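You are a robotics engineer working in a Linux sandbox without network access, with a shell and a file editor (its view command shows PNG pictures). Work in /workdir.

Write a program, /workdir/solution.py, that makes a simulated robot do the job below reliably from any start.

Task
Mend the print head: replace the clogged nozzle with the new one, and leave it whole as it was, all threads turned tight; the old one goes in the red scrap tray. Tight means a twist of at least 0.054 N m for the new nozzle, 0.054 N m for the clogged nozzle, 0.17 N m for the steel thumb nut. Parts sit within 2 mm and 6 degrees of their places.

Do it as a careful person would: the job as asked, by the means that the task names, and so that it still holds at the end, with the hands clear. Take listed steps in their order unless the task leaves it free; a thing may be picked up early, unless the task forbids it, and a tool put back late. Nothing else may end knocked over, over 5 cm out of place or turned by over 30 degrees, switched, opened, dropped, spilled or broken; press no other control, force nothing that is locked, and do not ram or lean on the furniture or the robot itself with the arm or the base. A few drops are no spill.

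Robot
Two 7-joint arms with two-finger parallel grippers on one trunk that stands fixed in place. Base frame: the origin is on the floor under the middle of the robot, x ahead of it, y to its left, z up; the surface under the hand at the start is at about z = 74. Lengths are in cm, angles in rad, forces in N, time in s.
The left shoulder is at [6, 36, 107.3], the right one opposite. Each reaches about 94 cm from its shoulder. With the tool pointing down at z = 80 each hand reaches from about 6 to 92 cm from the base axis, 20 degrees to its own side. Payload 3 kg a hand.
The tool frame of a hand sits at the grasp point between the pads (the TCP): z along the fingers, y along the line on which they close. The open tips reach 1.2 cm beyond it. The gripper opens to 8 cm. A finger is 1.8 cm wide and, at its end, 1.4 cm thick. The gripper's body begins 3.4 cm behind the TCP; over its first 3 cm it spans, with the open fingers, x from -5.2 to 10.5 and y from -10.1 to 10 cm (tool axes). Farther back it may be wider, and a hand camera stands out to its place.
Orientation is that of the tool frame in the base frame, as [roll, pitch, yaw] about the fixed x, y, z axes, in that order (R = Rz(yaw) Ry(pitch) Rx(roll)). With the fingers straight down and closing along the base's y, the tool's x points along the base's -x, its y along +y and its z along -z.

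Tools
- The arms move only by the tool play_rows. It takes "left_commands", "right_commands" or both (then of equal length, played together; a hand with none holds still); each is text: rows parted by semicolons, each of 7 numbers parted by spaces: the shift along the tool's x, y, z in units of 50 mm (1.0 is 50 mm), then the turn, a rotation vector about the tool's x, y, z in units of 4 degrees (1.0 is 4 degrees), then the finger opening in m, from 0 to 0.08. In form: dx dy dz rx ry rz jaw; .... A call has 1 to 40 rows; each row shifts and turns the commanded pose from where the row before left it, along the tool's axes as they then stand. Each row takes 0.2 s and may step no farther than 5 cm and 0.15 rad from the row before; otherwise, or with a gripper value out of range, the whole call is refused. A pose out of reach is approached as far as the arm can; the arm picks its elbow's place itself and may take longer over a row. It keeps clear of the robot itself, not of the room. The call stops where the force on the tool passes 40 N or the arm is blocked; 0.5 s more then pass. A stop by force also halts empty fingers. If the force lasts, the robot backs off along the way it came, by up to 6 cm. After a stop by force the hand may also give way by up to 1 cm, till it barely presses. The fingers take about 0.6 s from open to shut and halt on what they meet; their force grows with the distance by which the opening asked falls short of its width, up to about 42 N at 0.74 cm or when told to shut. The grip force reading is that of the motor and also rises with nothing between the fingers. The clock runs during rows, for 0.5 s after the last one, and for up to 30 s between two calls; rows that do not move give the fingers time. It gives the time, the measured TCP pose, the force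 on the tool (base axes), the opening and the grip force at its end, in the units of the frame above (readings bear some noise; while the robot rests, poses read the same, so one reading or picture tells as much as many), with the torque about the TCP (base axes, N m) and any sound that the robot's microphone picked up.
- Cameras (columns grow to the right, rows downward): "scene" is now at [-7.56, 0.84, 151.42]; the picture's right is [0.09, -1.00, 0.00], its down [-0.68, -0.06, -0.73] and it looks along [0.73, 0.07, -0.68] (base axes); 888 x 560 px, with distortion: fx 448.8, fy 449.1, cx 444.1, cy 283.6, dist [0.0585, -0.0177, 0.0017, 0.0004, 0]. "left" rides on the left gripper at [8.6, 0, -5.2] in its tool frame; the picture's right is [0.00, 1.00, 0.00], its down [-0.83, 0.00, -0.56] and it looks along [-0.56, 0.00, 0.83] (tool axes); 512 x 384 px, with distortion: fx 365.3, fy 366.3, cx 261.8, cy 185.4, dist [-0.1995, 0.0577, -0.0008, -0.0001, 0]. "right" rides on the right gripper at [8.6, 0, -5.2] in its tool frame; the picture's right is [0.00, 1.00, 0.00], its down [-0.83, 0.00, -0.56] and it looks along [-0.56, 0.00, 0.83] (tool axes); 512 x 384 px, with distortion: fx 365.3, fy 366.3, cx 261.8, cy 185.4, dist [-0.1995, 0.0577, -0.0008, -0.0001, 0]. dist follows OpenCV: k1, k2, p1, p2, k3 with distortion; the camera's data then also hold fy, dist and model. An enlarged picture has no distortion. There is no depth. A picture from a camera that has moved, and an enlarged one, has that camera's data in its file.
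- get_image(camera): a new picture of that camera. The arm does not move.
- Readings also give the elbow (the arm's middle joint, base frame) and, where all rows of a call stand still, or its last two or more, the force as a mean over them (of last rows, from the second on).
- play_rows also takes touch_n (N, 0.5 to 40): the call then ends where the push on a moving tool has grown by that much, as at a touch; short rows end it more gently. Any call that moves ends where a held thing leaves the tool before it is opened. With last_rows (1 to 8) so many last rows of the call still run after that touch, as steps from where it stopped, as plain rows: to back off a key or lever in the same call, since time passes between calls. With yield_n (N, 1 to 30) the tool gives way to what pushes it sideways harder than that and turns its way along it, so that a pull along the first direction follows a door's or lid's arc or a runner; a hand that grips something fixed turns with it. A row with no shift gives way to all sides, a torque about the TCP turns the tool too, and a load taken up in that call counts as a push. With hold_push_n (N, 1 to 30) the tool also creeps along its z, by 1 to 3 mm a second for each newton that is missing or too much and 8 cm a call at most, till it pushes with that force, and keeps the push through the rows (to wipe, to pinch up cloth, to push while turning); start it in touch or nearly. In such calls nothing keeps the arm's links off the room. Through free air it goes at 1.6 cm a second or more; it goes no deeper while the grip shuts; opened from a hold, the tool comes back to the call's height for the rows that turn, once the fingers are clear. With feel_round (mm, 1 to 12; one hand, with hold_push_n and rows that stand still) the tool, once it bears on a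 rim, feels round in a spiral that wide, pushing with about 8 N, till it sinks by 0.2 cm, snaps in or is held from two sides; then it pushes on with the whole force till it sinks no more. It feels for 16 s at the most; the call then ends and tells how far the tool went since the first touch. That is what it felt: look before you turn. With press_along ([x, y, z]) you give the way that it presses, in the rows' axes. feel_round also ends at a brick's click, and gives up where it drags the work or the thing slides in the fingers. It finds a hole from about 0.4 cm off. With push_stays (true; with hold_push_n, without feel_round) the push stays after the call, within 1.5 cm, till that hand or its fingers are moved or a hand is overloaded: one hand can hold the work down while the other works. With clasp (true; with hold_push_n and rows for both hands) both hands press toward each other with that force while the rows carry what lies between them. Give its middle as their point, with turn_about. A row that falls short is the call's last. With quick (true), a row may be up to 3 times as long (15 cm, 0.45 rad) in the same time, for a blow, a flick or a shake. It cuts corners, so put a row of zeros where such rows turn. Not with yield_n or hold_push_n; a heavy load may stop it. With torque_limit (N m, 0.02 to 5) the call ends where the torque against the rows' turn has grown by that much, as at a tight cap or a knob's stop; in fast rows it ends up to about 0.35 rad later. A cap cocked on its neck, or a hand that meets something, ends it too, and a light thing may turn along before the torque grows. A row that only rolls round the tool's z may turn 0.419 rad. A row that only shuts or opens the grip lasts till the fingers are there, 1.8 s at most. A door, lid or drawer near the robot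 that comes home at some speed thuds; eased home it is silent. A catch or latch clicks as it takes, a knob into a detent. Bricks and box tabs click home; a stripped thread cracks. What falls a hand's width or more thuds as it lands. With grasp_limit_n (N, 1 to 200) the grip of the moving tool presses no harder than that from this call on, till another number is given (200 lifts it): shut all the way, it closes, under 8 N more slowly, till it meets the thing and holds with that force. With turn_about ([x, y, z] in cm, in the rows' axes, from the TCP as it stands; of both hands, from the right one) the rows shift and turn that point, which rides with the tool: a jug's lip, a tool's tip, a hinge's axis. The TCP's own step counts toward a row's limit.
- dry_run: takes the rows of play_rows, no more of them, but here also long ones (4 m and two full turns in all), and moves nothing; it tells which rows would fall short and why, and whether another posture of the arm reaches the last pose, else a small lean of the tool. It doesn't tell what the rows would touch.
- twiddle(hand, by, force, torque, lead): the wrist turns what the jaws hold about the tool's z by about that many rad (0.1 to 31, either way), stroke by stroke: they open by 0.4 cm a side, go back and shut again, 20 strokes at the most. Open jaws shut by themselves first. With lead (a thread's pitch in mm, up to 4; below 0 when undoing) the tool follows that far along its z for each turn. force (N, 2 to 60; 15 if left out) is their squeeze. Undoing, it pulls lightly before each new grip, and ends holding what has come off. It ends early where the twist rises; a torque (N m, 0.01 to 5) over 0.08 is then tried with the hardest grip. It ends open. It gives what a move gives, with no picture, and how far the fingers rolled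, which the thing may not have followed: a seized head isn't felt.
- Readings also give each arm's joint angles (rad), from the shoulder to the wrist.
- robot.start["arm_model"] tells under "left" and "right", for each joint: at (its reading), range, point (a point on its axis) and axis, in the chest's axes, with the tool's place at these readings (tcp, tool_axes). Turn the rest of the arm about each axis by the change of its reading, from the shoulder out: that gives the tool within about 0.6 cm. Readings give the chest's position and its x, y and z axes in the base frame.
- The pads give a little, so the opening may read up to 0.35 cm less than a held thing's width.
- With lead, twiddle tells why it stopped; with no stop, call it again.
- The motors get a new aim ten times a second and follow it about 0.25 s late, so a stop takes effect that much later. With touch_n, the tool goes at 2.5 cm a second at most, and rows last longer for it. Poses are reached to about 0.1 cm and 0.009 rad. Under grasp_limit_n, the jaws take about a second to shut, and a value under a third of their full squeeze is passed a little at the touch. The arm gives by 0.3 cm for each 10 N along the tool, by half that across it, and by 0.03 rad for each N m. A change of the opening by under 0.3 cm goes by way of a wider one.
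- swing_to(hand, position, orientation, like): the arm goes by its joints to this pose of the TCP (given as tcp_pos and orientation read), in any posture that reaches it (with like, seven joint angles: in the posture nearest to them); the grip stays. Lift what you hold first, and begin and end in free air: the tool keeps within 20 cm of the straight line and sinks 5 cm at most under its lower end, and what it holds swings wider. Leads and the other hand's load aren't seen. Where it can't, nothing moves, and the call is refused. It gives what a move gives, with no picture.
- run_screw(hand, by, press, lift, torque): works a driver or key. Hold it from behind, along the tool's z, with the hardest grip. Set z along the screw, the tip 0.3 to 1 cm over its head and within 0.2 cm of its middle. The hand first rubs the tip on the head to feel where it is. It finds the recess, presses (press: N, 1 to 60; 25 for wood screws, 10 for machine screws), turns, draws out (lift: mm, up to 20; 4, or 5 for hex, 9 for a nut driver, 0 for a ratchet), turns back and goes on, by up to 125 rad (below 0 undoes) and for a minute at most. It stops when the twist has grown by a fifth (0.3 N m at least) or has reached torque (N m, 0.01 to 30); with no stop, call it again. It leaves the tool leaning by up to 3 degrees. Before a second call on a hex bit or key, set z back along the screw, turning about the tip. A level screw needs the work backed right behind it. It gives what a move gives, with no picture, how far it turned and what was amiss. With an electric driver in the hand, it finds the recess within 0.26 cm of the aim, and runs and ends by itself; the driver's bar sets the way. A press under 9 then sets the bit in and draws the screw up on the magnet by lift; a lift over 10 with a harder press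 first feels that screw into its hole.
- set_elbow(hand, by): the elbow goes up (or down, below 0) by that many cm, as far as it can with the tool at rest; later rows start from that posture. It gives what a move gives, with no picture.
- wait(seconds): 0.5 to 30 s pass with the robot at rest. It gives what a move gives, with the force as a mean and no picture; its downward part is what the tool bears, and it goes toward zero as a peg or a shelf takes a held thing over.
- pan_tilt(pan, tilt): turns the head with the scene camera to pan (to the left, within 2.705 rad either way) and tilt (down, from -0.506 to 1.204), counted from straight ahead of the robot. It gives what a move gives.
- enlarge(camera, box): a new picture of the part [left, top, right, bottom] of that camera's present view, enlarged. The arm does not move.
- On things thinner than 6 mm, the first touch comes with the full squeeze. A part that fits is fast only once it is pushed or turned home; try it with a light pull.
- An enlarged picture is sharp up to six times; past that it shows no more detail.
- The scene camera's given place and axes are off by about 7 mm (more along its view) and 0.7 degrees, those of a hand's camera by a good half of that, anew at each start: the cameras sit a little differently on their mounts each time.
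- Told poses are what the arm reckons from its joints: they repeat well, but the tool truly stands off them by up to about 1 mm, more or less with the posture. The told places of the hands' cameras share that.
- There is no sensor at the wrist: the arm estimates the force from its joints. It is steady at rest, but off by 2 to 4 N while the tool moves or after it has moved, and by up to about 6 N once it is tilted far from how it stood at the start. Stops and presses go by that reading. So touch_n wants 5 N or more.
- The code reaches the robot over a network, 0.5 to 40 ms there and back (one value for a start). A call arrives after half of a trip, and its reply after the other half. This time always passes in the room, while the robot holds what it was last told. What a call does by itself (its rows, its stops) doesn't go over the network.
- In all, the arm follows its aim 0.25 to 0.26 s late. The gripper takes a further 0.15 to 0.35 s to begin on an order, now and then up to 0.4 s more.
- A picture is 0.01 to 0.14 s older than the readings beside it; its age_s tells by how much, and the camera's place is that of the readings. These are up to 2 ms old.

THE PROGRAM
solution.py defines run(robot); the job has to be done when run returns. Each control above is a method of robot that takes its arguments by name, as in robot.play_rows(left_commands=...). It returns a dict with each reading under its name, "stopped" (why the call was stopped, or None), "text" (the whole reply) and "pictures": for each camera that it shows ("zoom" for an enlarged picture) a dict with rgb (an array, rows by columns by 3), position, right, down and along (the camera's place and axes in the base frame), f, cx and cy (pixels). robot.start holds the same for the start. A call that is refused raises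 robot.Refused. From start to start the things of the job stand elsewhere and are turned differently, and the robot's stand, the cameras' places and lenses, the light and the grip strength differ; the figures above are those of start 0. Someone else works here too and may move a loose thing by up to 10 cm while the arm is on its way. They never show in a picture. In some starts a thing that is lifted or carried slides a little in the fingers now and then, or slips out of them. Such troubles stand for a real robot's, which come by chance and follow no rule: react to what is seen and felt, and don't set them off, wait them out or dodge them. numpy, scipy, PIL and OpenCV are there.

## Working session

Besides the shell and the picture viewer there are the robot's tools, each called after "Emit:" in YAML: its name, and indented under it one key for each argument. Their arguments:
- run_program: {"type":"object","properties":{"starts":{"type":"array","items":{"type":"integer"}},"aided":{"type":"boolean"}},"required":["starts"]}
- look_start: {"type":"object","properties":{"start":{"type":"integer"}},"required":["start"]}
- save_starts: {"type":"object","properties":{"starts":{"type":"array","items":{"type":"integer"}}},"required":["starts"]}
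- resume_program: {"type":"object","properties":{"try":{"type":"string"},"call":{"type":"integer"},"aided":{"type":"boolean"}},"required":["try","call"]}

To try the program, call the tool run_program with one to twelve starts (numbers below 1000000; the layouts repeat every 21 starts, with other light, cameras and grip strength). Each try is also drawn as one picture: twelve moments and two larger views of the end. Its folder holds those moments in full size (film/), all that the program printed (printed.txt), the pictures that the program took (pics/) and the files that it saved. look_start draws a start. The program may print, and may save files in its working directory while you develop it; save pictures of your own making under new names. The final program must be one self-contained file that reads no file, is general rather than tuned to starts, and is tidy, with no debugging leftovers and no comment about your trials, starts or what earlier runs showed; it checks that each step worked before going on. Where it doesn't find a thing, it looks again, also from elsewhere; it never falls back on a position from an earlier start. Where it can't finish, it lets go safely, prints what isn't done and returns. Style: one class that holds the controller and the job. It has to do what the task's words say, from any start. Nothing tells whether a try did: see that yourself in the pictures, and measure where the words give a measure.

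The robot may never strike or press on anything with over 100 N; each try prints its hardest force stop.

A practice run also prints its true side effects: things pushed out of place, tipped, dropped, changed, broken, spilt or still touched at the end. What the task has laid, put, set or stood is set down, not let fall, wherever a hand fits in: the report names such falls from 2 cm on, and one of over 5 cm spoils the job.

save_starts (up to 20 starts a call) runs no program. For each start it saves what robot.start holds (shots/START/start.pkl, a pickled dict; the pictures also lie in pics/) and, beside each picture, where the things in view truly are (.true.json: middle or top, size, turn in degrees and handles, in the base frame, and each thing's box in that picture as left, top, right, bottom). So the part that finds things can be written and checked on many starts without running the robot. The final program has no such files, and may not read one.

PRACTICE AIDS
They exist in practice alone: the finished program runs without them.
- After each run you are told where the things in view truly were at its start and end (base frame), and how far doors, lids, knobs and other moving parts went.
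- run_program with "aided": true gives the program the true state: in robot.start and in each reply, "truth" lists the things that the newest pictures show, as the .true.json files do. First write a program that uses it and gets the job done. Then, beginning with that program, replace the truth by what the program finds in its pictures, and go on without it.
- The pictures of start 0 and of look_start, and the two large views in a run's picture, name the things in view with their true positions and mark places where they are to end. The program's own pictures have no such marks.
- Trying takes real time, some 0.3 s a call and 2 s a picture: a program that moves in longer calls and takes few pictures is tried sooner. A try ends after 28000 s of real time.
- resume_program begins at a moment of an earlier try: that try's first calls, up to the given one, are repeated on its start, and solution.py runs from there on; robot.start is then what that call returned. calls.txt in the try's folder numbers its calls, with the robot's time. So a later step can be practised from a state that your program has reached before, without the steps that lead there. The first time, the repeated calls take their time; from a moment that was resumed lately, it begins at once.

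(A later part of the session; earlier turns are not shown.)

View /workdir/tmp/m0.png

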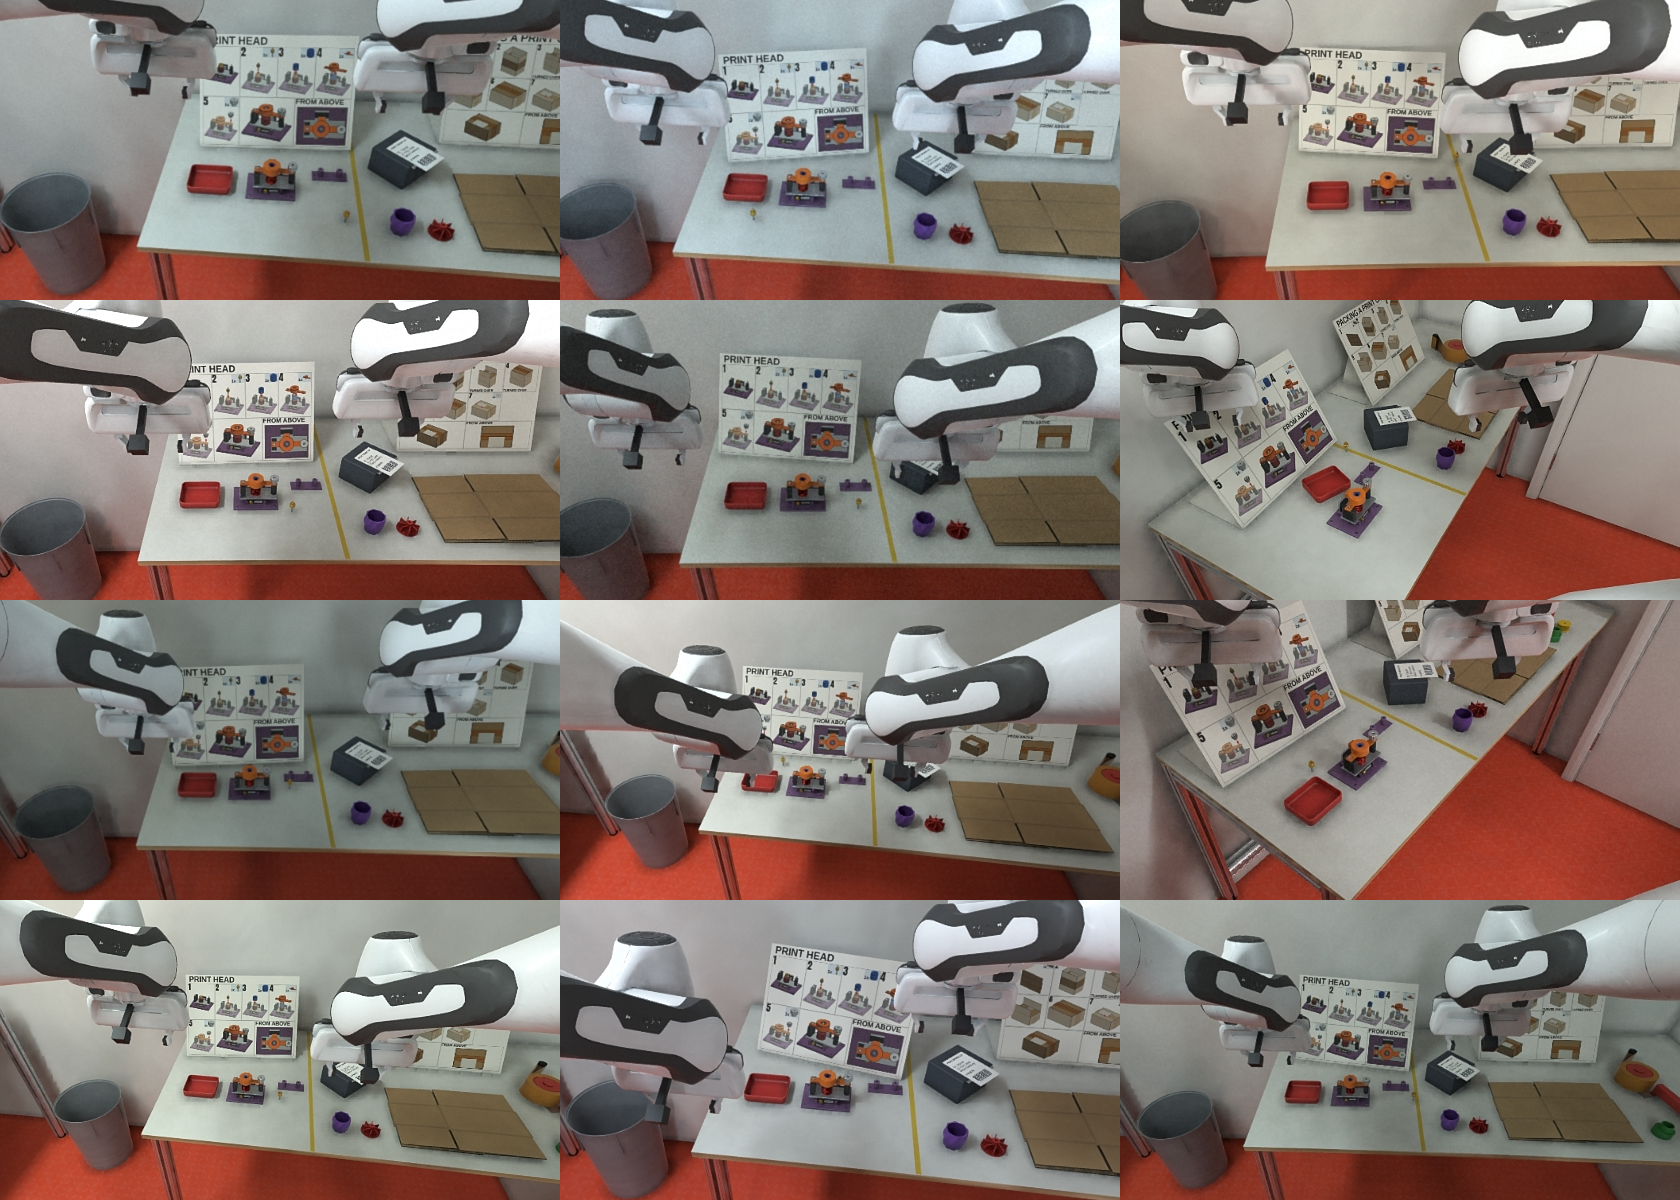

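View /workdir/tmp/m1.png

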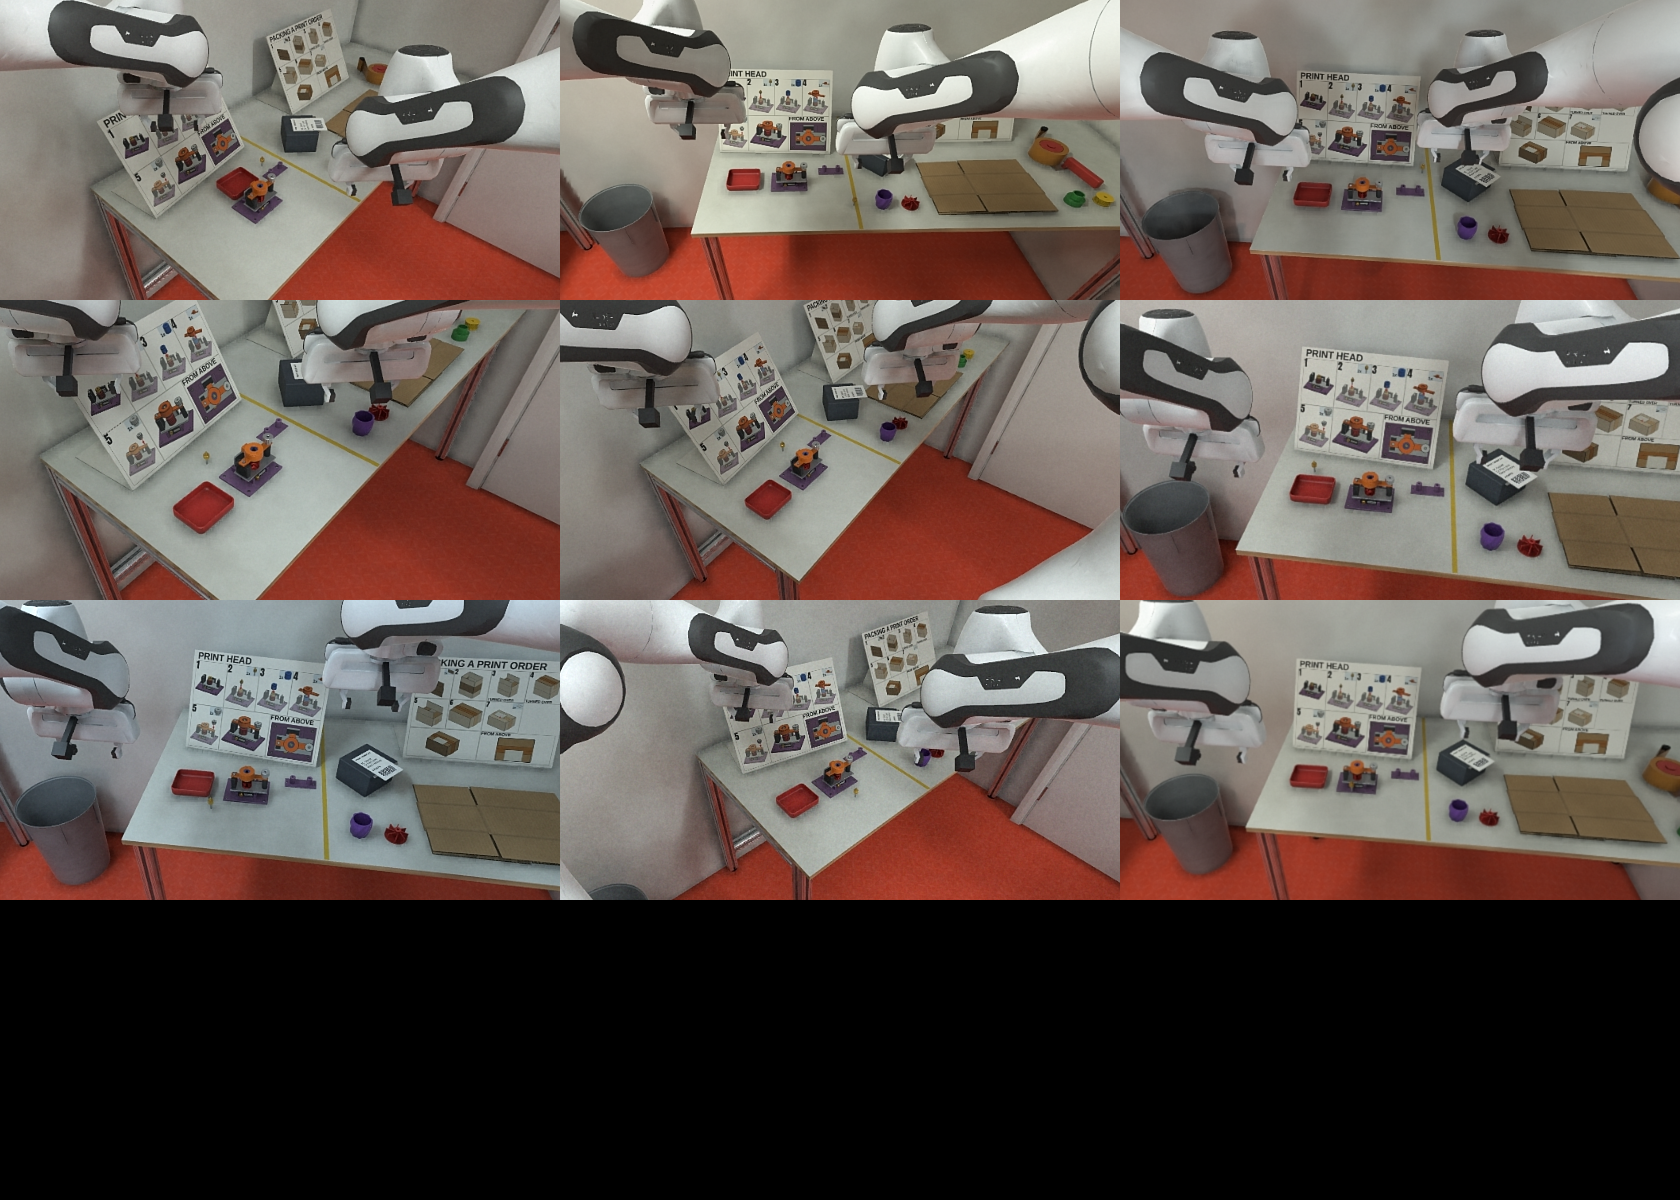

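```bash
cd /workdir; mkdir -p dev; cat > dev/base.py <<'E'
import numpy as np, cv2, pickle
from scipy.spatial.transform import Rotation as Rot

def rpy(o): return Rot.from_euler('xyz', o).as_matrix()
def down(yaw):
    """tool straight down; yaw=0: tool x along -x."""
    return Rot.from_euler('z', yaw).as_matrix() @ np.diag([-1., 1, -1])

class Base:
    def __init__(s, robot):
        s.r = robot; s.last = robot.start; s.n = 0
        s.jaw = {h: robot.start[h+'_gripper_width']/100 for h in ('left','right')}
    def pose(s, h):
        return np.array(s.last[h+'_tcp_pos'], float), rpy(s.last[h+'_orientation'])
    def rows(s, p0, R0, p1, R1, jaw, step=4.0, astep=0.13):
        rv = Rot.from_matrix(R0.T @ R1).as_rotvec()
        n = int(max(1, np.ceil(np.linalg.norm(p1-p0)/step), np.ceil(np.linalg.norm(rv)/astep)))
        out = []; R = R0
        for i in range(n):
            d = R.T @ (p1-p0) / n / 5
            w = rv / n / np.radians(4)
            out.append(' '.join('%.5f' % v for v in [*d, *w, jaw]))
            R = R @ Rot.from_rotvec(rv/n).as_matrix()
        return out
    def move(s, h, p, R=None, jaw=None, step=4.0, astep=0.13, **kw):
        p0, R0 = s.pose(h)
        if R is None: R = R0
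        if jaw is not None: s.jaw[h] = jaw
        rows = s.rows(p0, R0, np.array(p, float), R, s.jaw[h], step, astep)
        for i in range(0, len(rows), 40):
            s.last = s.r.play_rows(**{h+'_commands': ';'.join(rows[i:i+40])}, **kw)
            if s.last['stopped']: print('STOPPED', s.last['stopped']); break
        return s.last
    def save(s, name, obj):
        pickle.dump(obj, open(name+'.pkl', 'wb'))
    def snap(s, cam, name, box=None):
        r = s.r.get_image(camera=cam) if box is None else s.r.enlarge(camera=cam, box=list(box))
        p = list(r['pictures'].values())[0]
        cv2.imwrite(name+'.png', p['rgb'][..., ::-1])
        s.save(name, p)
        return p
E
cat > dev/e1.py <<'E'
def run(robot):
    b = Base(robot)
    print(robot.start.get('truth'))
    r = b.move('left', [50, 45, 110]); print(r['text']); print(r.keys(), r['pictures'].keys())
    b.move('right', [50, -40, 110])
    b.snap('scene', 'a_scene')
    b.snap('scene', 'a_leaf', [395,130,565,255])
    b.snap('scene', 'a_leaf1', [400,140,480,200])
    b.snap('scene', 'a_leaf2', [480,140,560,200])
    b.snap('scene', 'a_leaf3', [400,195,480,255])
    b.snap('scene', 'a_head', [430,245,560,330])
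    # look with the right hand
    r = b.move('right', [76, 1, 92], down(0)); print(r['text'])
    b.snap('right', 'b0')
    b.snap('right', 'b0z', [128,150,384,384])
    r = b.move('right', [72, 1, 88], down(0)); print(r['text'])
    b.snap('right', 'b1')
    r = b.move('right', [76, -8, 90], down(0)); print(r['text'])
    b.snap('right', 'b2')
    r = b.move('right', [72, 1, 90], down(0)@Rot.from_euler('y',-0.6).as_matrix()); print(r['text'])
    b.snap('right', 'b3')
    r = b.move('right', [76, 1, 100], down(0)@Rot.from_euler('y',-0.6).as_matrix()); print(r['text'])
    b.snap('right', 'b4')
E
cat dev/base.py dev/e1.py > solution.py
```

```text
(no output)
```

Emit:
run_program:
  starts: [0]
  aided: true

```text
start 0: the program ran to its end; ended at 15 s after 19 calls; force stops 0; side effects: none; picture: runs/003_start0/film.png
truly, at the start (base frame, cm): cooling duct middle [76.4, 0.2, 81.2], turned -90.0 degrees; new nozzle middle [66.3, -16.8, 76.0], turned -162.0 degrees; silicone heater cover middle [76.0, 1.0, 80.7], turned -90.0 degrees; steel thumb nut middle [76.0, -4.0, 81.5], turned -90.0 degrees; clogged nozzle middle [76.0, 1.0, 80.4], turned -90.0 degrees; red scrap tray top [77.0, 16.5, 74.4], turned -90.0 degrees; printed plant pot middle [65.0, -29.0, 76.4], turned -90.0 degrees; printed impeller middle [65.0, -38.0, 75.3], turned -70.0 degrees; shipping label middle [84.2, -34.3, 81.5], turned -45.0 degrees; red scrap tray middle [77.0, 16.5, 75.2], turned -90.0 degrees; label feeder middle [86.1, -32.4, 77.7], turned -45.0 degrees
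truly, at the end (base frame, cm): cooling duct middle [76.4, 0.2, 81.2], turned -90.0 degrees; new nozzle middle [66.3, -16.8, 76.0], turned -162.0 degrees; silicone heater cover middle [76.0, 1.0, 80.7], turned -90.0 degrees; steel thumb nut middle [76.0, -4.0, 81.5], turned -90.0 degrees; clogged nozzle middle [76.0, 1.0, 80.4], turned -90.0 degrees; red scrap tray top [77.0, 16.5, 74.4], turned -90.0 degrees; red scrap tray middle [77.0, 16.5, 75.2], turned -90.0 degrees; leaflet middle [101.9, 1.0, 87.3], turned -88.0 degrees; printed plant pot middle [65.0, -29.0, 76.4], turned -90.0 degrees; shipping label middle [84.2, -34.3, 81.5], turned -45.0 degrees; label feeder middle [86.1, -32.4, 77.7], turned -45.0 degrees
truly, parts that move: small shipping carton left bottom flap turns from 90 (shut) to 0 (open) degrees: 0 at the start, 0 to 0 on the way, 0 at the end; small shipping carton front bottom flap turns from 90 (shut) to 0 (open) degrees: 0 at the start, 0 to 0 on the way, 0 at the end; small shipping carton left wall turns from 90 (shut) to 0 (open) degrees: 2 at the start, 2 to 2 on the way, 2 at the end
 [0.0, 1.0, 0.0], [-0.0001, 0.0, 1.0]]
head pan, tilt: [0.094, 0.75]
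time: 10.3
left_tcp_pos: [50.07, 45.03, 110.04]
left_orientation: [-3.141, 0.0, -3.141]
left_wrist_force: [1.3, -0.5, -2.0]
left_torque: [0.1, 0.13, 0.03]
left_gripper_width: 8.0
left_grasp_force: 0.0
left_joint angles: [-0.016, -0.323, -0.171, 2.335, -0.059, 1.124, -0.154]
left_elbow: [3.7, 37.41, 139.79]
right_tcp_pos: [76.04, -7.89, 89.94]
right_orientation: [-3.14, 0.004, -3.141]
right_wrist_force: [-0.5, -0.8, 0.1]
right_torque: [0.11, -0.1, 0.14]
right_gripper_width: 8.0
right_grasp_force: 0.1
right_joint angles: [0.314, 0.846, 0.099, 1.237, -0.091, 1.061, 0.424]
right_elbow: [33.39, -26.19, 122.08]
right joints allow a turn about the tool's z of: [1.92, -4.363]
chest position: [0.0, 0.0, 107.3]
chest axes: [[1.0, 0.0, 0.0], [0.0, 1.0, 0.0], [0.0, 0.0, 1.0]]
head pan, tilt: [0.094, 0.75]
time: 12.7
left_tcp_pos: [50.08, 45.04, 110.05]
left_orientation: [-3.141, 0.002, -3.141]
left_wrist_force: [1.1, -0.3, -0.4]
left_torque: [0.09, -0.02, 0.03]
left_gripper_width: 8.0
left_grasp_force: 0.1
left_joint angles: [-0.016, -0.323, -0.171, 2.335, -0.059, 1.124, -0.154]
left_elbow: [3.7, 37.41, 139.79]
right_tcp_pos: [71.99, 0.84, 90.02]
right_orientation: [3.14, 0.597, 3.136]
right_wrist_force: [-0.4, 1.0, -0.1]
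right_torque: [-0.2, -0.1, -0.09]
right_gripper_width: 8.0
right_grasp_force: 0.2
right_joint angles: [0.75, 0.693, -0.281, 1.712, -0.508, 0.281, 1.038]
right_elbow: [26.79, -19.68, 126.51]
right joints allow a turn about the tool's z of: [1.92, -5.061]
chest position: [0.0, 0.01, 107.3]
chest axes: [[1.0, 0.0, 0.0], [0.0, 1.0, -0.0001], [0.0, 0.0001, 1.0]]
head pan, tilt: [0.094, 0.75]
time: 14.5
left_tcp_pos: [50.07, 45.03, 110.05]
left_orientation: [-3.141, 0.0, -3.141]
left_wrist_force: [-0.8, -0.6, -1.1]
left_torque: [0.11, -0.06, 0.01]
left_gripper_width: 8.0
left_grasp_force: 0.1
left_joint angles: [-0.016, -0.323, -0.171, 2.335, -0.059, 1.124, -0.154]
left_elbow: [3.7, 37.41, 139.79]
right_tcp_pos: [76.06, 1.04, 100.0]
right_orientation: [-3.14, 0.595, -3.136]
right_wrist_force: [-0.3, 0.5, -0.6]
right_torque: [-0.03, -0.04, -0.04]
right_gripper_width: 8.0
right_grasp_force: 0.1
right_joint angles: [0.646, 0.627, -0.173, 1.536, -0.401, 0.496, 0.836]
right_elbow: [26.92, -21.99, 128.09]
right joints allow a turn about the tool's z of: [1.92, -4.712]
chest position: [0.0, 0.0, 107.3]
chest axes: [[1.0, 0.0, 0.0], [0.0, 1.0, 0.0], [0.0, 0.0, 1.0]]
head pan, tilt: [0.094, 0.75]
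```

```bash
cd /workdir; ls runs/003_start0 runs/003_start0/*/; head -c 5000 runs/003_start0/printed.txt; cat runs/003_start0/calls.txt
cat > tmp/mont.py <<'E'
import sys
from PIL import Image, ImageDraw
out=sys.argv[1]; cols=int(sys.argv[2]); w=int(sys.argv[3]); fs=sys.argv[4:]
ims=[Image.open(f).convert('RGB') for f in fs]
ims=[im.resize((w,int(im.height*w/im.width)),Image.LANCZOS) for im in ims]
h=max(i.height for i in ims)
W=Image.new('RGB',(w*cols,h*((len(ims)+cols-1)//cols)))
for i,(im,f) in enumerate(zip(ims,fs)):
    ImageDraw.Draw(im).text((3,3),'/'.join(f.split('/')[-2:]),fill=(255,255,0))
    W.paste(im,((i%cols)*w,(i//cols)*h))
W.save(out)
E
cd runs/003_start0; python3 ../../tmp/mont.py ../../tmp/m.png 2 800 a_leaf1.png a_leaf2.png a_leaf3.png a_head.png;  python3 ../../tmp/mont.py ../../tmp/m2.png 2 768 b0.png b0z.png b1.png b2.png b3.png b4.png
```

```text
runs/003_start0:
a_head.pkl
a_head.png
a_leaf.pkl
a_leaf.png
a_leaf1.pkl
a_leaf1.png
a_leaf2.pkl
a_leaf2.png
a_leaf3.pkl
a_leaf3.png
a_scene.pkl
a_scene.png
b0.pkl
b0.png
b0z.pkl
b0z.png
b1.pkl
b1.png
b2.pkl
b2.png
b3.pkl
b3.png
b4.pkl
b4.png
calls.txt
film
film.png
pics
printed.txt
solution.py

runs/003_start0/film/:
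00_0s.png
01_0s.png
02_4s.png
03_4s.png
04_4s.png
05_4s.png
06_10s.png
07_10s.png
08_10s.png
09_10s.png
10_15s.png
11_15s.png

runs/003_start0/pics/:
000_left.json
000_left.png
000_right.json
000_right.png
000_scene.json
000_scene.png
003_scene.json
003_scene.png
004_zoom.json
004_zoom.png
005_zoom.json
005_zoom.png
006_zoom.json
006_zoom.png
007_zoom.json
007_zoom.png
008_zoom.json
008_zoom.png
010_right.json
010_right.png
011_zoom.json
011_zoom.png
013_right.json
013_right.png
016_right.json
016_right.png
018_right.json
018_right.png
020_right.json
020_right.png
[{'name': 'cooling duct', 'centre': [76.4, 0.2, 81.2], 'size': [10.1, 5.1, 2.0], 'yaw': -90.0, 'tilt': 0, 'foot_top_z': [80.2, 82.2]}, {'name': 'new nozzle', 'centre': [66.3, -16.8, 76.0], 'size': [1.5, 1.5, 4.0], 'yaw': -162.0, 'tilt': 0, 'foot_top_z': [74.0, 78.0]}, {'name': 'silicone heater cover', 'centre': [76.0, 1.0, 80.7], 'size': [2.6, 2.6, 2.3], 'yaw': -90.0, 'tilt': 0, 'foot_top_z': [79.5, 81.8]}, {'name': 'steel thumb nut', 'centre': [76.0, -4.0, 81.5], 'size': [2.4, 2.4, 1.9], 'yaw': -90.0, 'tilt': 0, 'foot_top_z': [80.6, 82.5]}, {'name': 'clogged nozzle', 'centre': [76.0, 1.0, 80.4], 'size': [1.5, 1.5, 4.0], 'yaw': -90.0, 'tilt': 0, 'foot_top_z': [78.4, 82.4]}, {'name': 'red scrap tray', 'top': [77.0, 16.5, 74.4], 'size': [10.0, 8.0], 'yaw': -90.0}, {'name': 'printed plant pot', 'centre': [65.0, -29.0, 76.4], 'size': [5.2, 5.2, 4.8], 'yaw': -90.0, 'tilt': 0, 'foot_top_z': [74.0, 78.8]}, {'name': 'printed impeller', 'centre': [65.0, -38.0, 75.3], 'size': [5.4, 5.4, 2.6], 'yaw': -70.0, 'tilt': 0, 'foot_top_z': [74.0, 76.6]}, {'name': 'shipping label', 'centre': [84.2, -34.3, 81.5], 'size': [7.6, 11.4, 0.0], 'yaw': -45.0, 'tilt': 0, 'foot_top_z': [81.4, 81.6]}, {'name': 'red scrap tray', 'centre': [77.0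, 16.5, 75.2], 'size': [11.0, 9.0, 2.5], 'yaw': -90.0, 'tilt': 0, 'foot_top_z': [74.0, 76.5]}, {'name': 'label feeder', 'centre': [86.1, -32.4, 77.7], 'size': [12.0, 11.8, 7.5], 'yaw': -45.0, 'tilt': 0, 'foot_top_z': [74.0, 81.5]}]
time: 2.1
left_tcp_pos: [50.06, 45.07, 110.04]
left_orientation: [-3.14, 0.002, -3.141]
left_wrist_force: [1.5, 0.4, -2.3]
left_torque: [0.16, 0.23, -0.06]
left_gripper_width: 8.0
left_grasp_force: 0.1
left_joint angles: [-0.016, -0.323, -0.173, 2.335, -0.059, 1.124, -0.154]
left_elbow: [3.61, 37.39, 139.8]
right_tcp_pos: [60.41, -21.74, 109.89]
right_orientation: [-3.141, 0.0, -3.14]
right_wrist_force: [-1.0, 1.4, 0.4]
right_torque: [-0.16, 0.12, 0.04]
right_gripper_width: 8.0
right_grasp_force: 0.1
right_joint angles: [0.176, 0.024, 0.08, 1.965, -0.002, 1.152, 0.257]
right_elbow: [14.69, -33.79, 138.71]
left joints allow a turn about the tool's z of: [4.189, -2.269]
chest position: [-0.01, 0.02, 107.3]
chest axes: [[1.0, 0.0001, 0.0], [-0.0001, 1.0, -0.0001], [0.0, 0.0001, 1.0]]
head pan, tilt: [0.094, 0.75]
dict_keys(['stopped', 'text', 'time', 'left_tcp_pos', 'left_orientation', 'left_wrist_force', 'left_torque', 'left_gripper_width', 'left_grasp_force', 'left_joint angles', 'left_elbow', 'right_tcp_pos', 'right_orientation', 'right_wrist_force', 'right_torque', 'right_gripper_width', 'right_grasp_force', 'right_joint angles', 'right_elbow', "left joints allow a turn about the tool's z of", 'chest position', 'chest axes', 'head pan, tilt', 'truth', 'pictures']) dict_keys([])
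time: 7.5
left_tcp_pos: [50.07, 45.07, 110.05]
left_orientation: [-3.141, 0.002, -3.141]
left_wrist_force: [-1.1, -0.3, -0.8]
left_torque: [0.12, -0.23, -0.13]
left_gripper_width: 8.0
left_grasp_force: 0.0
left_joint angles: [-0.016, -0.323, -0.173, 2.335, -0.059, 1.124, -0.154]
left_elbow: [3.7, 37.41, 139.79]
right_tcp_pos: [75.94, 0.92, 91.74]
right_orientation: [-3.138, -0.007, 3.142]
right_wrist_force: [0.4, -0.3, -0.6]
right_torque: [0.1, -0.03, 0.12]
right_gripper_width: 8.0
right_grasp_force: 0.2
right_joint angles: [0.431, 1.035, 0.112, 0.848, -0.101, 1.269, 0.518]
right_elbow: [34.1, -22.0, 116.4]
right joints allow a turn about the tool's z of: [1.571, -4.363]
chest position: [0.0, 0.0, 107.3]
chest axes: [[1.0, 0.0001, 0.0], [-0.0001, 1.0, 0.0], [0.0, 0.0, 1.0]]
head pan, tilt: [0.094, 0.75]
time: 8.5
left_tcp_pos: [50.07, 45.03, 110.05]
left_orientation: [-3.141, 0.0, -3.141]
left_wrist_force: [2.0, -0.7, -1.6]
left_torque: [0.08, 0.12, -0.12]
left_gripper_width: 8.0
left_grasp_force: 0.1
left_joint angles: [-0.016, -0.323, -0.173, 2.335, -0.059, 1.126, -0.154]
left_elbow: [3.7, 37.41, 139.79]
right_tcp_pos: [72.04, 0.98, 88.07]
right_orientation: [-3.14, 0.005, -3.141]
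right_wrist_force: [-0.5, -0.7, 1.3]
right_torque: [0.25, -0.02, 0.01]
right_gripper_width: 8.0
right_grasp_force: 0.1
right_joint angles: [0.435, 0.88, 0.113, 1.227, -0.108, 1.035, 0.562]
right_elbow: [32.4, -22.7, 121.1]
right joints allow a turn about the tool's z of: [1.745, -4.538]
chest position: [0.0, 0.0, 107.3]
chest axes: [[1.0, 0.0, 0.0001], [0.0, 1.0, 0.0], [-0.0001, 0.0, 1.0]]
head pan, tilt: [0.094, 0.75]
time: 10.3
left_tcp_pos: [50.07, 45.03, 110.04]
left_orientation: [-3.141, 0.0, -3.141]
left_wrist_force: [1.3, -0.5, -2.0]
left_torque: [0.1, 0.13, 0.03]
left_gripper_width: 8.0
left_grasp_force: 0.0
left_joint angles: [-0.016, -0.323, -0.171, 2.335, -0.059, 1.124, -0.154]
left_elbow: [3.7, 37.41, 139.79]
right_tcp_pos: [76.04, -7.89, 89.94]
right_orientation: [-3.14, 0.004, -3.141]
right_wrist_force: [-0.5, -0.8, 0.1]
right_torque: [0.11, -0.1, 0.14]
right_gripper_width: 8.0
right_grasp_force: 0.1
right_joint angles: [0.314, 0.846, 0.099, 1.237, -0.091, 1.061, 0.424]
right_elbow: [33.39, -26.19, 122.081 2.1 s play_rows
2 3.8 s play_rows
3 3.8 s get_image
4 3.9 s enlarge
5 3.9 s enlarge
6 4.0 s enlarge
7 4.1 s enlarge
8 4.1 s enlarge
9 7.5 s play_rows
10 7.5 s get_image
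11 7.5 s enlarge
12 8.5 s play_rows
13 8.5 s get_image
14 10.3 s play_rows
15 10.3 s get_image
16 12.7 s play_rows
17 12.7 s get_image
18 14.5 s play_rows
19 14.5 s get_image
```

View /workdir/tmp/m.png

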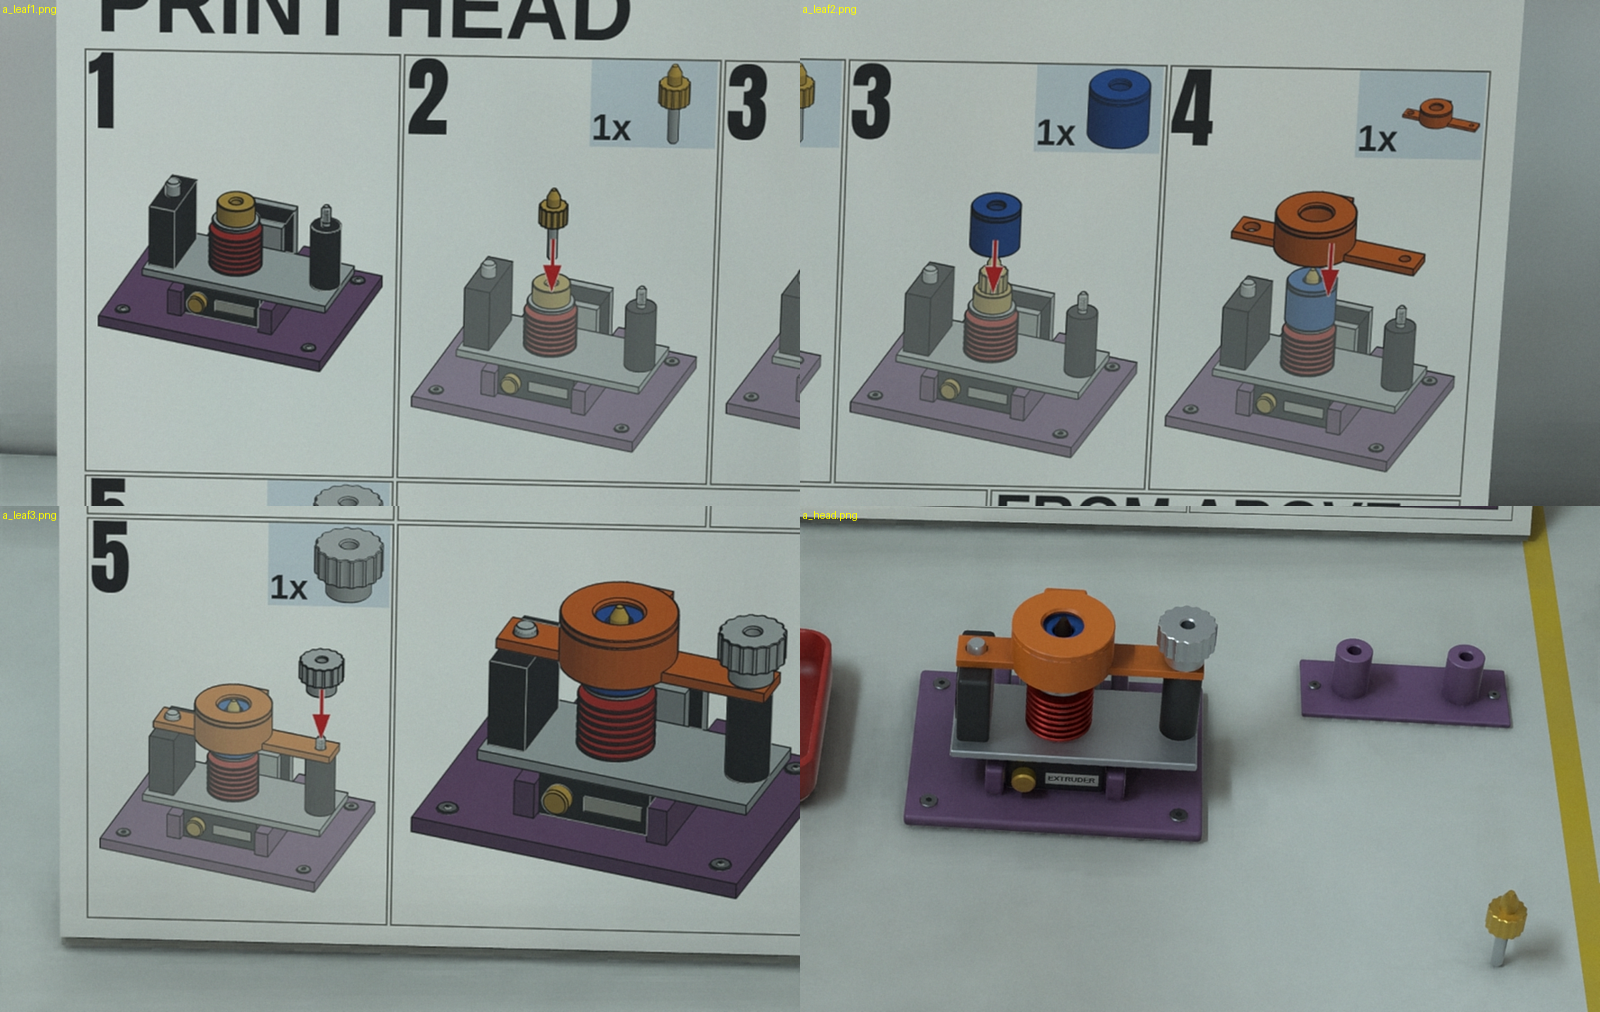

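View /workdir/tmp/m2.png

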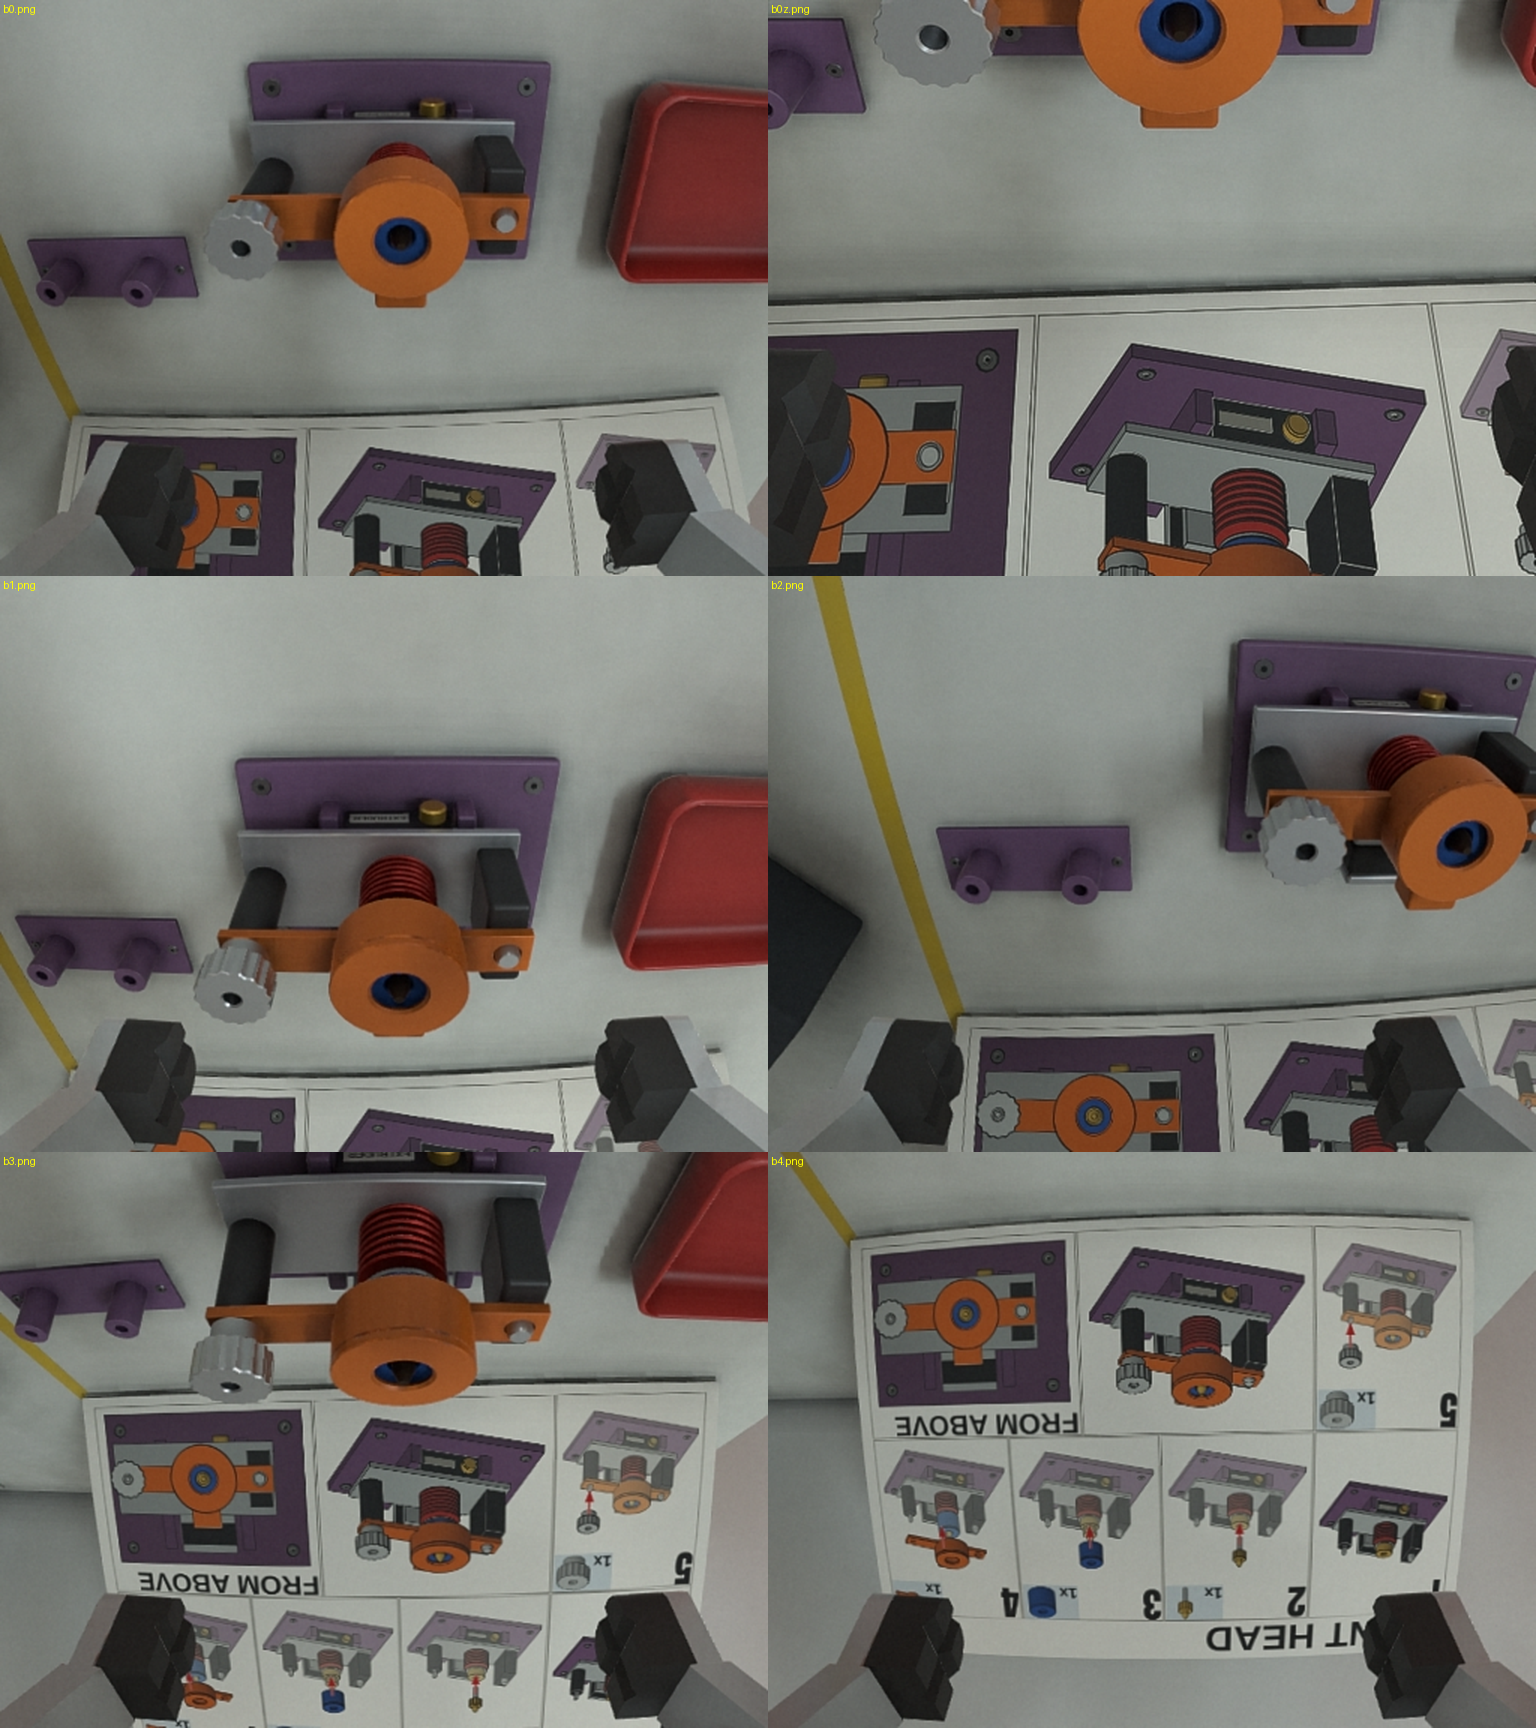

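```bash
cd /workdir; cat > dev/e2.py <<'E'
def show(r, h='right'):
    print(r['time'], r[h+'_tcp_pos'], r[h+'_orientation'], 'F', r[h+'_wrist_force'], 'T', r[h+'_torque'], 'w', r[h+'_gripper_width'], r[h+'_grasp_force'], 'q', r[h+'_joint angles'], r['stopped'])
def run(robot):
    b = Base(robot)
    b.move('left', [50, 45, 110])
    r = b.move('right', [70, -10, 90], down(0)); show(r)
    for i in range(3):
        r = robot.play_rows(right_commands='0 0 0 0 0 0 0.08'); show(r)
    r = robot.wait(seconds=1); show(r)
    print('small steps')
    for i in range(6):
        r = robot.play_rows(right_commands='0.004 0 0 0 0 0 0.08'); show(r)
    for i in range(6):
        r = robot.play_rows(right_commands='-0.004 0 0 0 0 0 0.08'); show(r)
    b.last = r
    for i in range(4):
        r = b.move('right', [70, -10, 90], down(0)); show(r)
    print('reach')
    for p in ([76,1,88],[76,1,88],[76,1,88],[77,1,84.5],[77,1,84.5],[77.5,1,84.5],[77.5,1,84.5],[78,1,84.5],[78,1,84.5], [79,1,84.5]):
        r = b.move('right', p, down(0)); print(p); show(r)
    print(r['text'])
    r = robot.dry_run(right_commands='-1 0 0 0 0 0 0.08'); print(r)
    r = b.move('right', [62, -5, 90], down(0)); show(r)
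    b.snap('right', 'f8')
    b.snap('right', 'f8z', [30,270,180,384])
    r = b.move('right', [62, -5, 90], down(0), jaw=0.015); show(r)
    r = b.move('right', [62, -5, 90], down(0), jaw=0.015); show(r)
    b.snap('right', 'f1z', [180,270,340,384])
    r = b.move('right', [62, -5, 90], down(np.pi/2), jaw=0.03); show(r)
    r = b.move('right', [62, -5, 90], down(np.pi/2), jaw=0.03); show(r)
    p = b.snap('scene', 'sc')
    d = np.array([62,-5,91]) - p['position']; u = p['cx']+p['f']*d@p['right']/(d@p['along']); v = p['cy']+p['f']*d@p['down']/(d@p['along'])
    b.snap('scene', 'sc1', [u-60,v-50,u+60,v+40])
    r = b.move('right', [62, -5, 90], down(0), jaw=0.03); show(r)
    b.snap('scene', 'sc2', [u-60,v-50,u+60,v+40])
    r = robot.twiddle(hand='right', by=3.0, force=10); print(r['text']); print({k:v for k,v in r.items() if k not in ('text','truth')})
E
cat dev/base.py dev/e2.py > solution.py
```

```text
(no output)
```

Emit:
run_program:
  starts: [0]
  aided: true

```text
start 0: the program ran to its end; ended at 43 s after 46 calls; force stops 0; side effects: none; picture: runs/004_start0/film.png
truly, at the start (base frame, cm): cooling duct middle [76.4, 0.2, 81.2], turned -90.0 degrees; new nozzle middle [66.3, -16.8, 76.0], turned -162.0 degrees; silicone heater cover middle [76.0, 1.0, 80.7], turned -90.0 degrees; steel thumb nut middle [76.0, -4.0, 81.5], turned -90.0 degrees; clogged nozzle middle [76.0, 1.0, 80.4], turned -90.0 degrees; red scrap tray top [77.0, 16.5, 74.4], turned -90.0 degrees; printed plant pot middle [65.0, -29.0, 76.4], turned -90.0 degrees; printed impeller middle [65.0, -38.0, 75.3], turned -70.0 degrees; shipping label middle [84.2, -34.3, 81.5], turned -45.0 degrees; red scrap tray middle [77.0, 16.5, 75.2], turned -90.0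 degrees; label feeder middle [86.1, -32.4, 77.7], turned -45.0 degrees
truly, at the end (base frame, cm): cooling duct middle [76.4, 0.2, 81.2], turned -90.0 degrees; new nozzle middle [66.3, -16.8, 76.0], turned -162.0 degrees; silicone heater cover middle [76.0, 1.0, 80.7], turned -90.0 degrees; steel thumb nut middle [76.0, -4.0, 81.5], turned -90.0 degrees; clogged nozzle middle [76.0, 1.0, 80.4], turned -90.0 degrees; red scrap tray top [77.0, 16.5, 74.4], turned -90.0 degrees; printed plant pot middle [65.0, -29.0, 76.4], turned -90.0 degrees; red scrap tray middle [77.0, 16.5, 75.2], turned -90.0 degrees; printed impeller middle [65.0, -38.0, 75.3], turned -70.0 degrees; shipping label middle [84.2, -34.3, 81.5], turned -45.0 degrees; label feeder middle [86.1, -32.4, 77.7], turned -45.0 degrees; leaflet middle [101.9, 1.0, 87.3], turned -88.0 degrees
62.03, -5.0, 89.94] [-3.14, -0.002, -3.138] F [-0.4, -0.9, 1.0] T [0.11, 0.08, 0.19] w 1.5 0.1 q [0.511, 0.483, -0.007, 1.857, 0.003, 0.805, 0.501] None
35.2 [62.0, -5.01, 89.96] [3.14, 0.002, -1.574] F [0.7, 0.1, -0.3] T [-0.16, -0.04, 0.17] w 3.01 0.1 q [0.258, 0.497, 0.267, 1.859, -0.171, 0.81, -0.953] None
35.9 [61.99, -4.99, 89.96] [3.14, 0.002, -1.574] F [-0.3, 0.2, 0.0] T [-0.03, -0.09, 0.24] w 3.01 0.0 q [0.258, 0.497, 0.269, 1.859, -0.171, 0.81, -0.953] None
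39.1 [61.96, -5.0, 90.03] [-3.138, 0.0, 3.14] F [-1.2, 0.9, 0.6] T [-0.08, -0.01, 0.03] w 3.01 0.0 q [0.501, 0.48, 0.005, 1.861, -0.009, 0.803, 0.515] None
time: 42.7
left_tcp_pos: [50.1, 44.94, 110.02]
left_orientation: [-3.141, 0.0, -3.141]
left_wrist_force: [1.8, -0.3, -1.3]
left_mean force: [1.78, -0.07, -0.93]
left_torque: [0.01, 0.29, -0.02]
left_gripper_width: 8.0
left_grasp_force: 0.2
left_joint angles: [-0.014, -0.321, -0.171, 2.335, -0.059, 1.124, -0.152]
left_elbow: [3.7, 37.41, 139.79]
right_tcp_pos: [61.97, -5.01, 90.04]
right_orientation: [-3.138, 0.0, 3.14]
right_wrist_force: [-0.8, 0.2, 0.2]
right_mean force: [-0.76, 0.23, 0.03]
right_torque: [0.02, 0.01, 0.02]
right_gripper_width: 0.0
right_grasp_force: 32.2
right_joint angles: [0.501, 0.48, 0.005, 1.861, -0.009, 0.803, 0.515]
right_elbow: [25.17, -25.4, 131.51]
chest position: [0.0, 0.0, 107.3]
chest axes: [[1.0, 0.0, 0.0], [0.0, 1.0, 0.0], [0.0, 0.0, 1.0]]
head pan, tilt: [0.094, 0.75]
fingers rolled: 0.0
strokes: 0
stopped: the jaws are shut, and hold nothing
{'stopped': 'the jaws are shut, and hold nothing', 'time': 42.7, 'left_tcp_pos': [50.1, 44.94, 110.02], 'left_orientation': [-3.141, 0.0, -3.141], 'left_wrist_force': [1.8, -0.3, -1.3], 'left_mean force': [1.78, -0.07, -0.93], 'left_torque': [0.01, 0.29, -0.02], 'left_gripper_width': 8.0, 'left_grasp_force': 0.2, 'left_joint angles': [-0.014, -0.321, -0.171, 2.335, -0.059, 1.124, -0.152], 'left_elbow': [3.7, 37.41, 139.79], 'right_tcp_pos': [61.97, -5.01, 90.04], 'right_orientation': [-3.138, 0.0, 3.14], 'right_wrist_force': [-0.8, 0.2, 0.2], 'right_mean force': [-0.76, 0.23, 0.03], 'right_torque': [0.02, 0.01, 0.02], 'right_gripper_width': 0.0, 'right_grasp_force': 32.2, 'right_joint angles': [0.501, 0.48, 0.005, 1.861, -0.009, 0.803, 0.515], 'right_elbow':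 [25.17, -25.4, 131.51], 'chest position': [0.0, 0.0, 107.3], 'chest axes': [[1.0, 0.0, 0.0], [0.0, 1.0, 0.0], [0.0, 0.0, 1.0]], 'head pan, tilt': [0.094, 0.75], 'fingers rolled': 0.0, 'strokes': 0, 'pictures': {}}
```

Emit:
save_starts:
  starts: [21,22,23,31,41]

```text
shots/21: start.pkl, pics/000_scene.true.json, pics/000_right.true.json, pics/000_left.true.json
shots/22: start.pkl, pics/000_scene.true.json, pics/000_right.true.json, pics/000_left.true.json
shots/23: start.pkl, pics/000_scene.true.json, pics/000_right.true.json, pics/000_left.true.json
shots/31: start.pkl, pics/000_scene.true.json, pics/000_right.true.json, pics/000_left.true.json
shots/41: start.pkl, pics/000_scene.true.json, pics/000_right.true.json, pics/000_left.true.json
```

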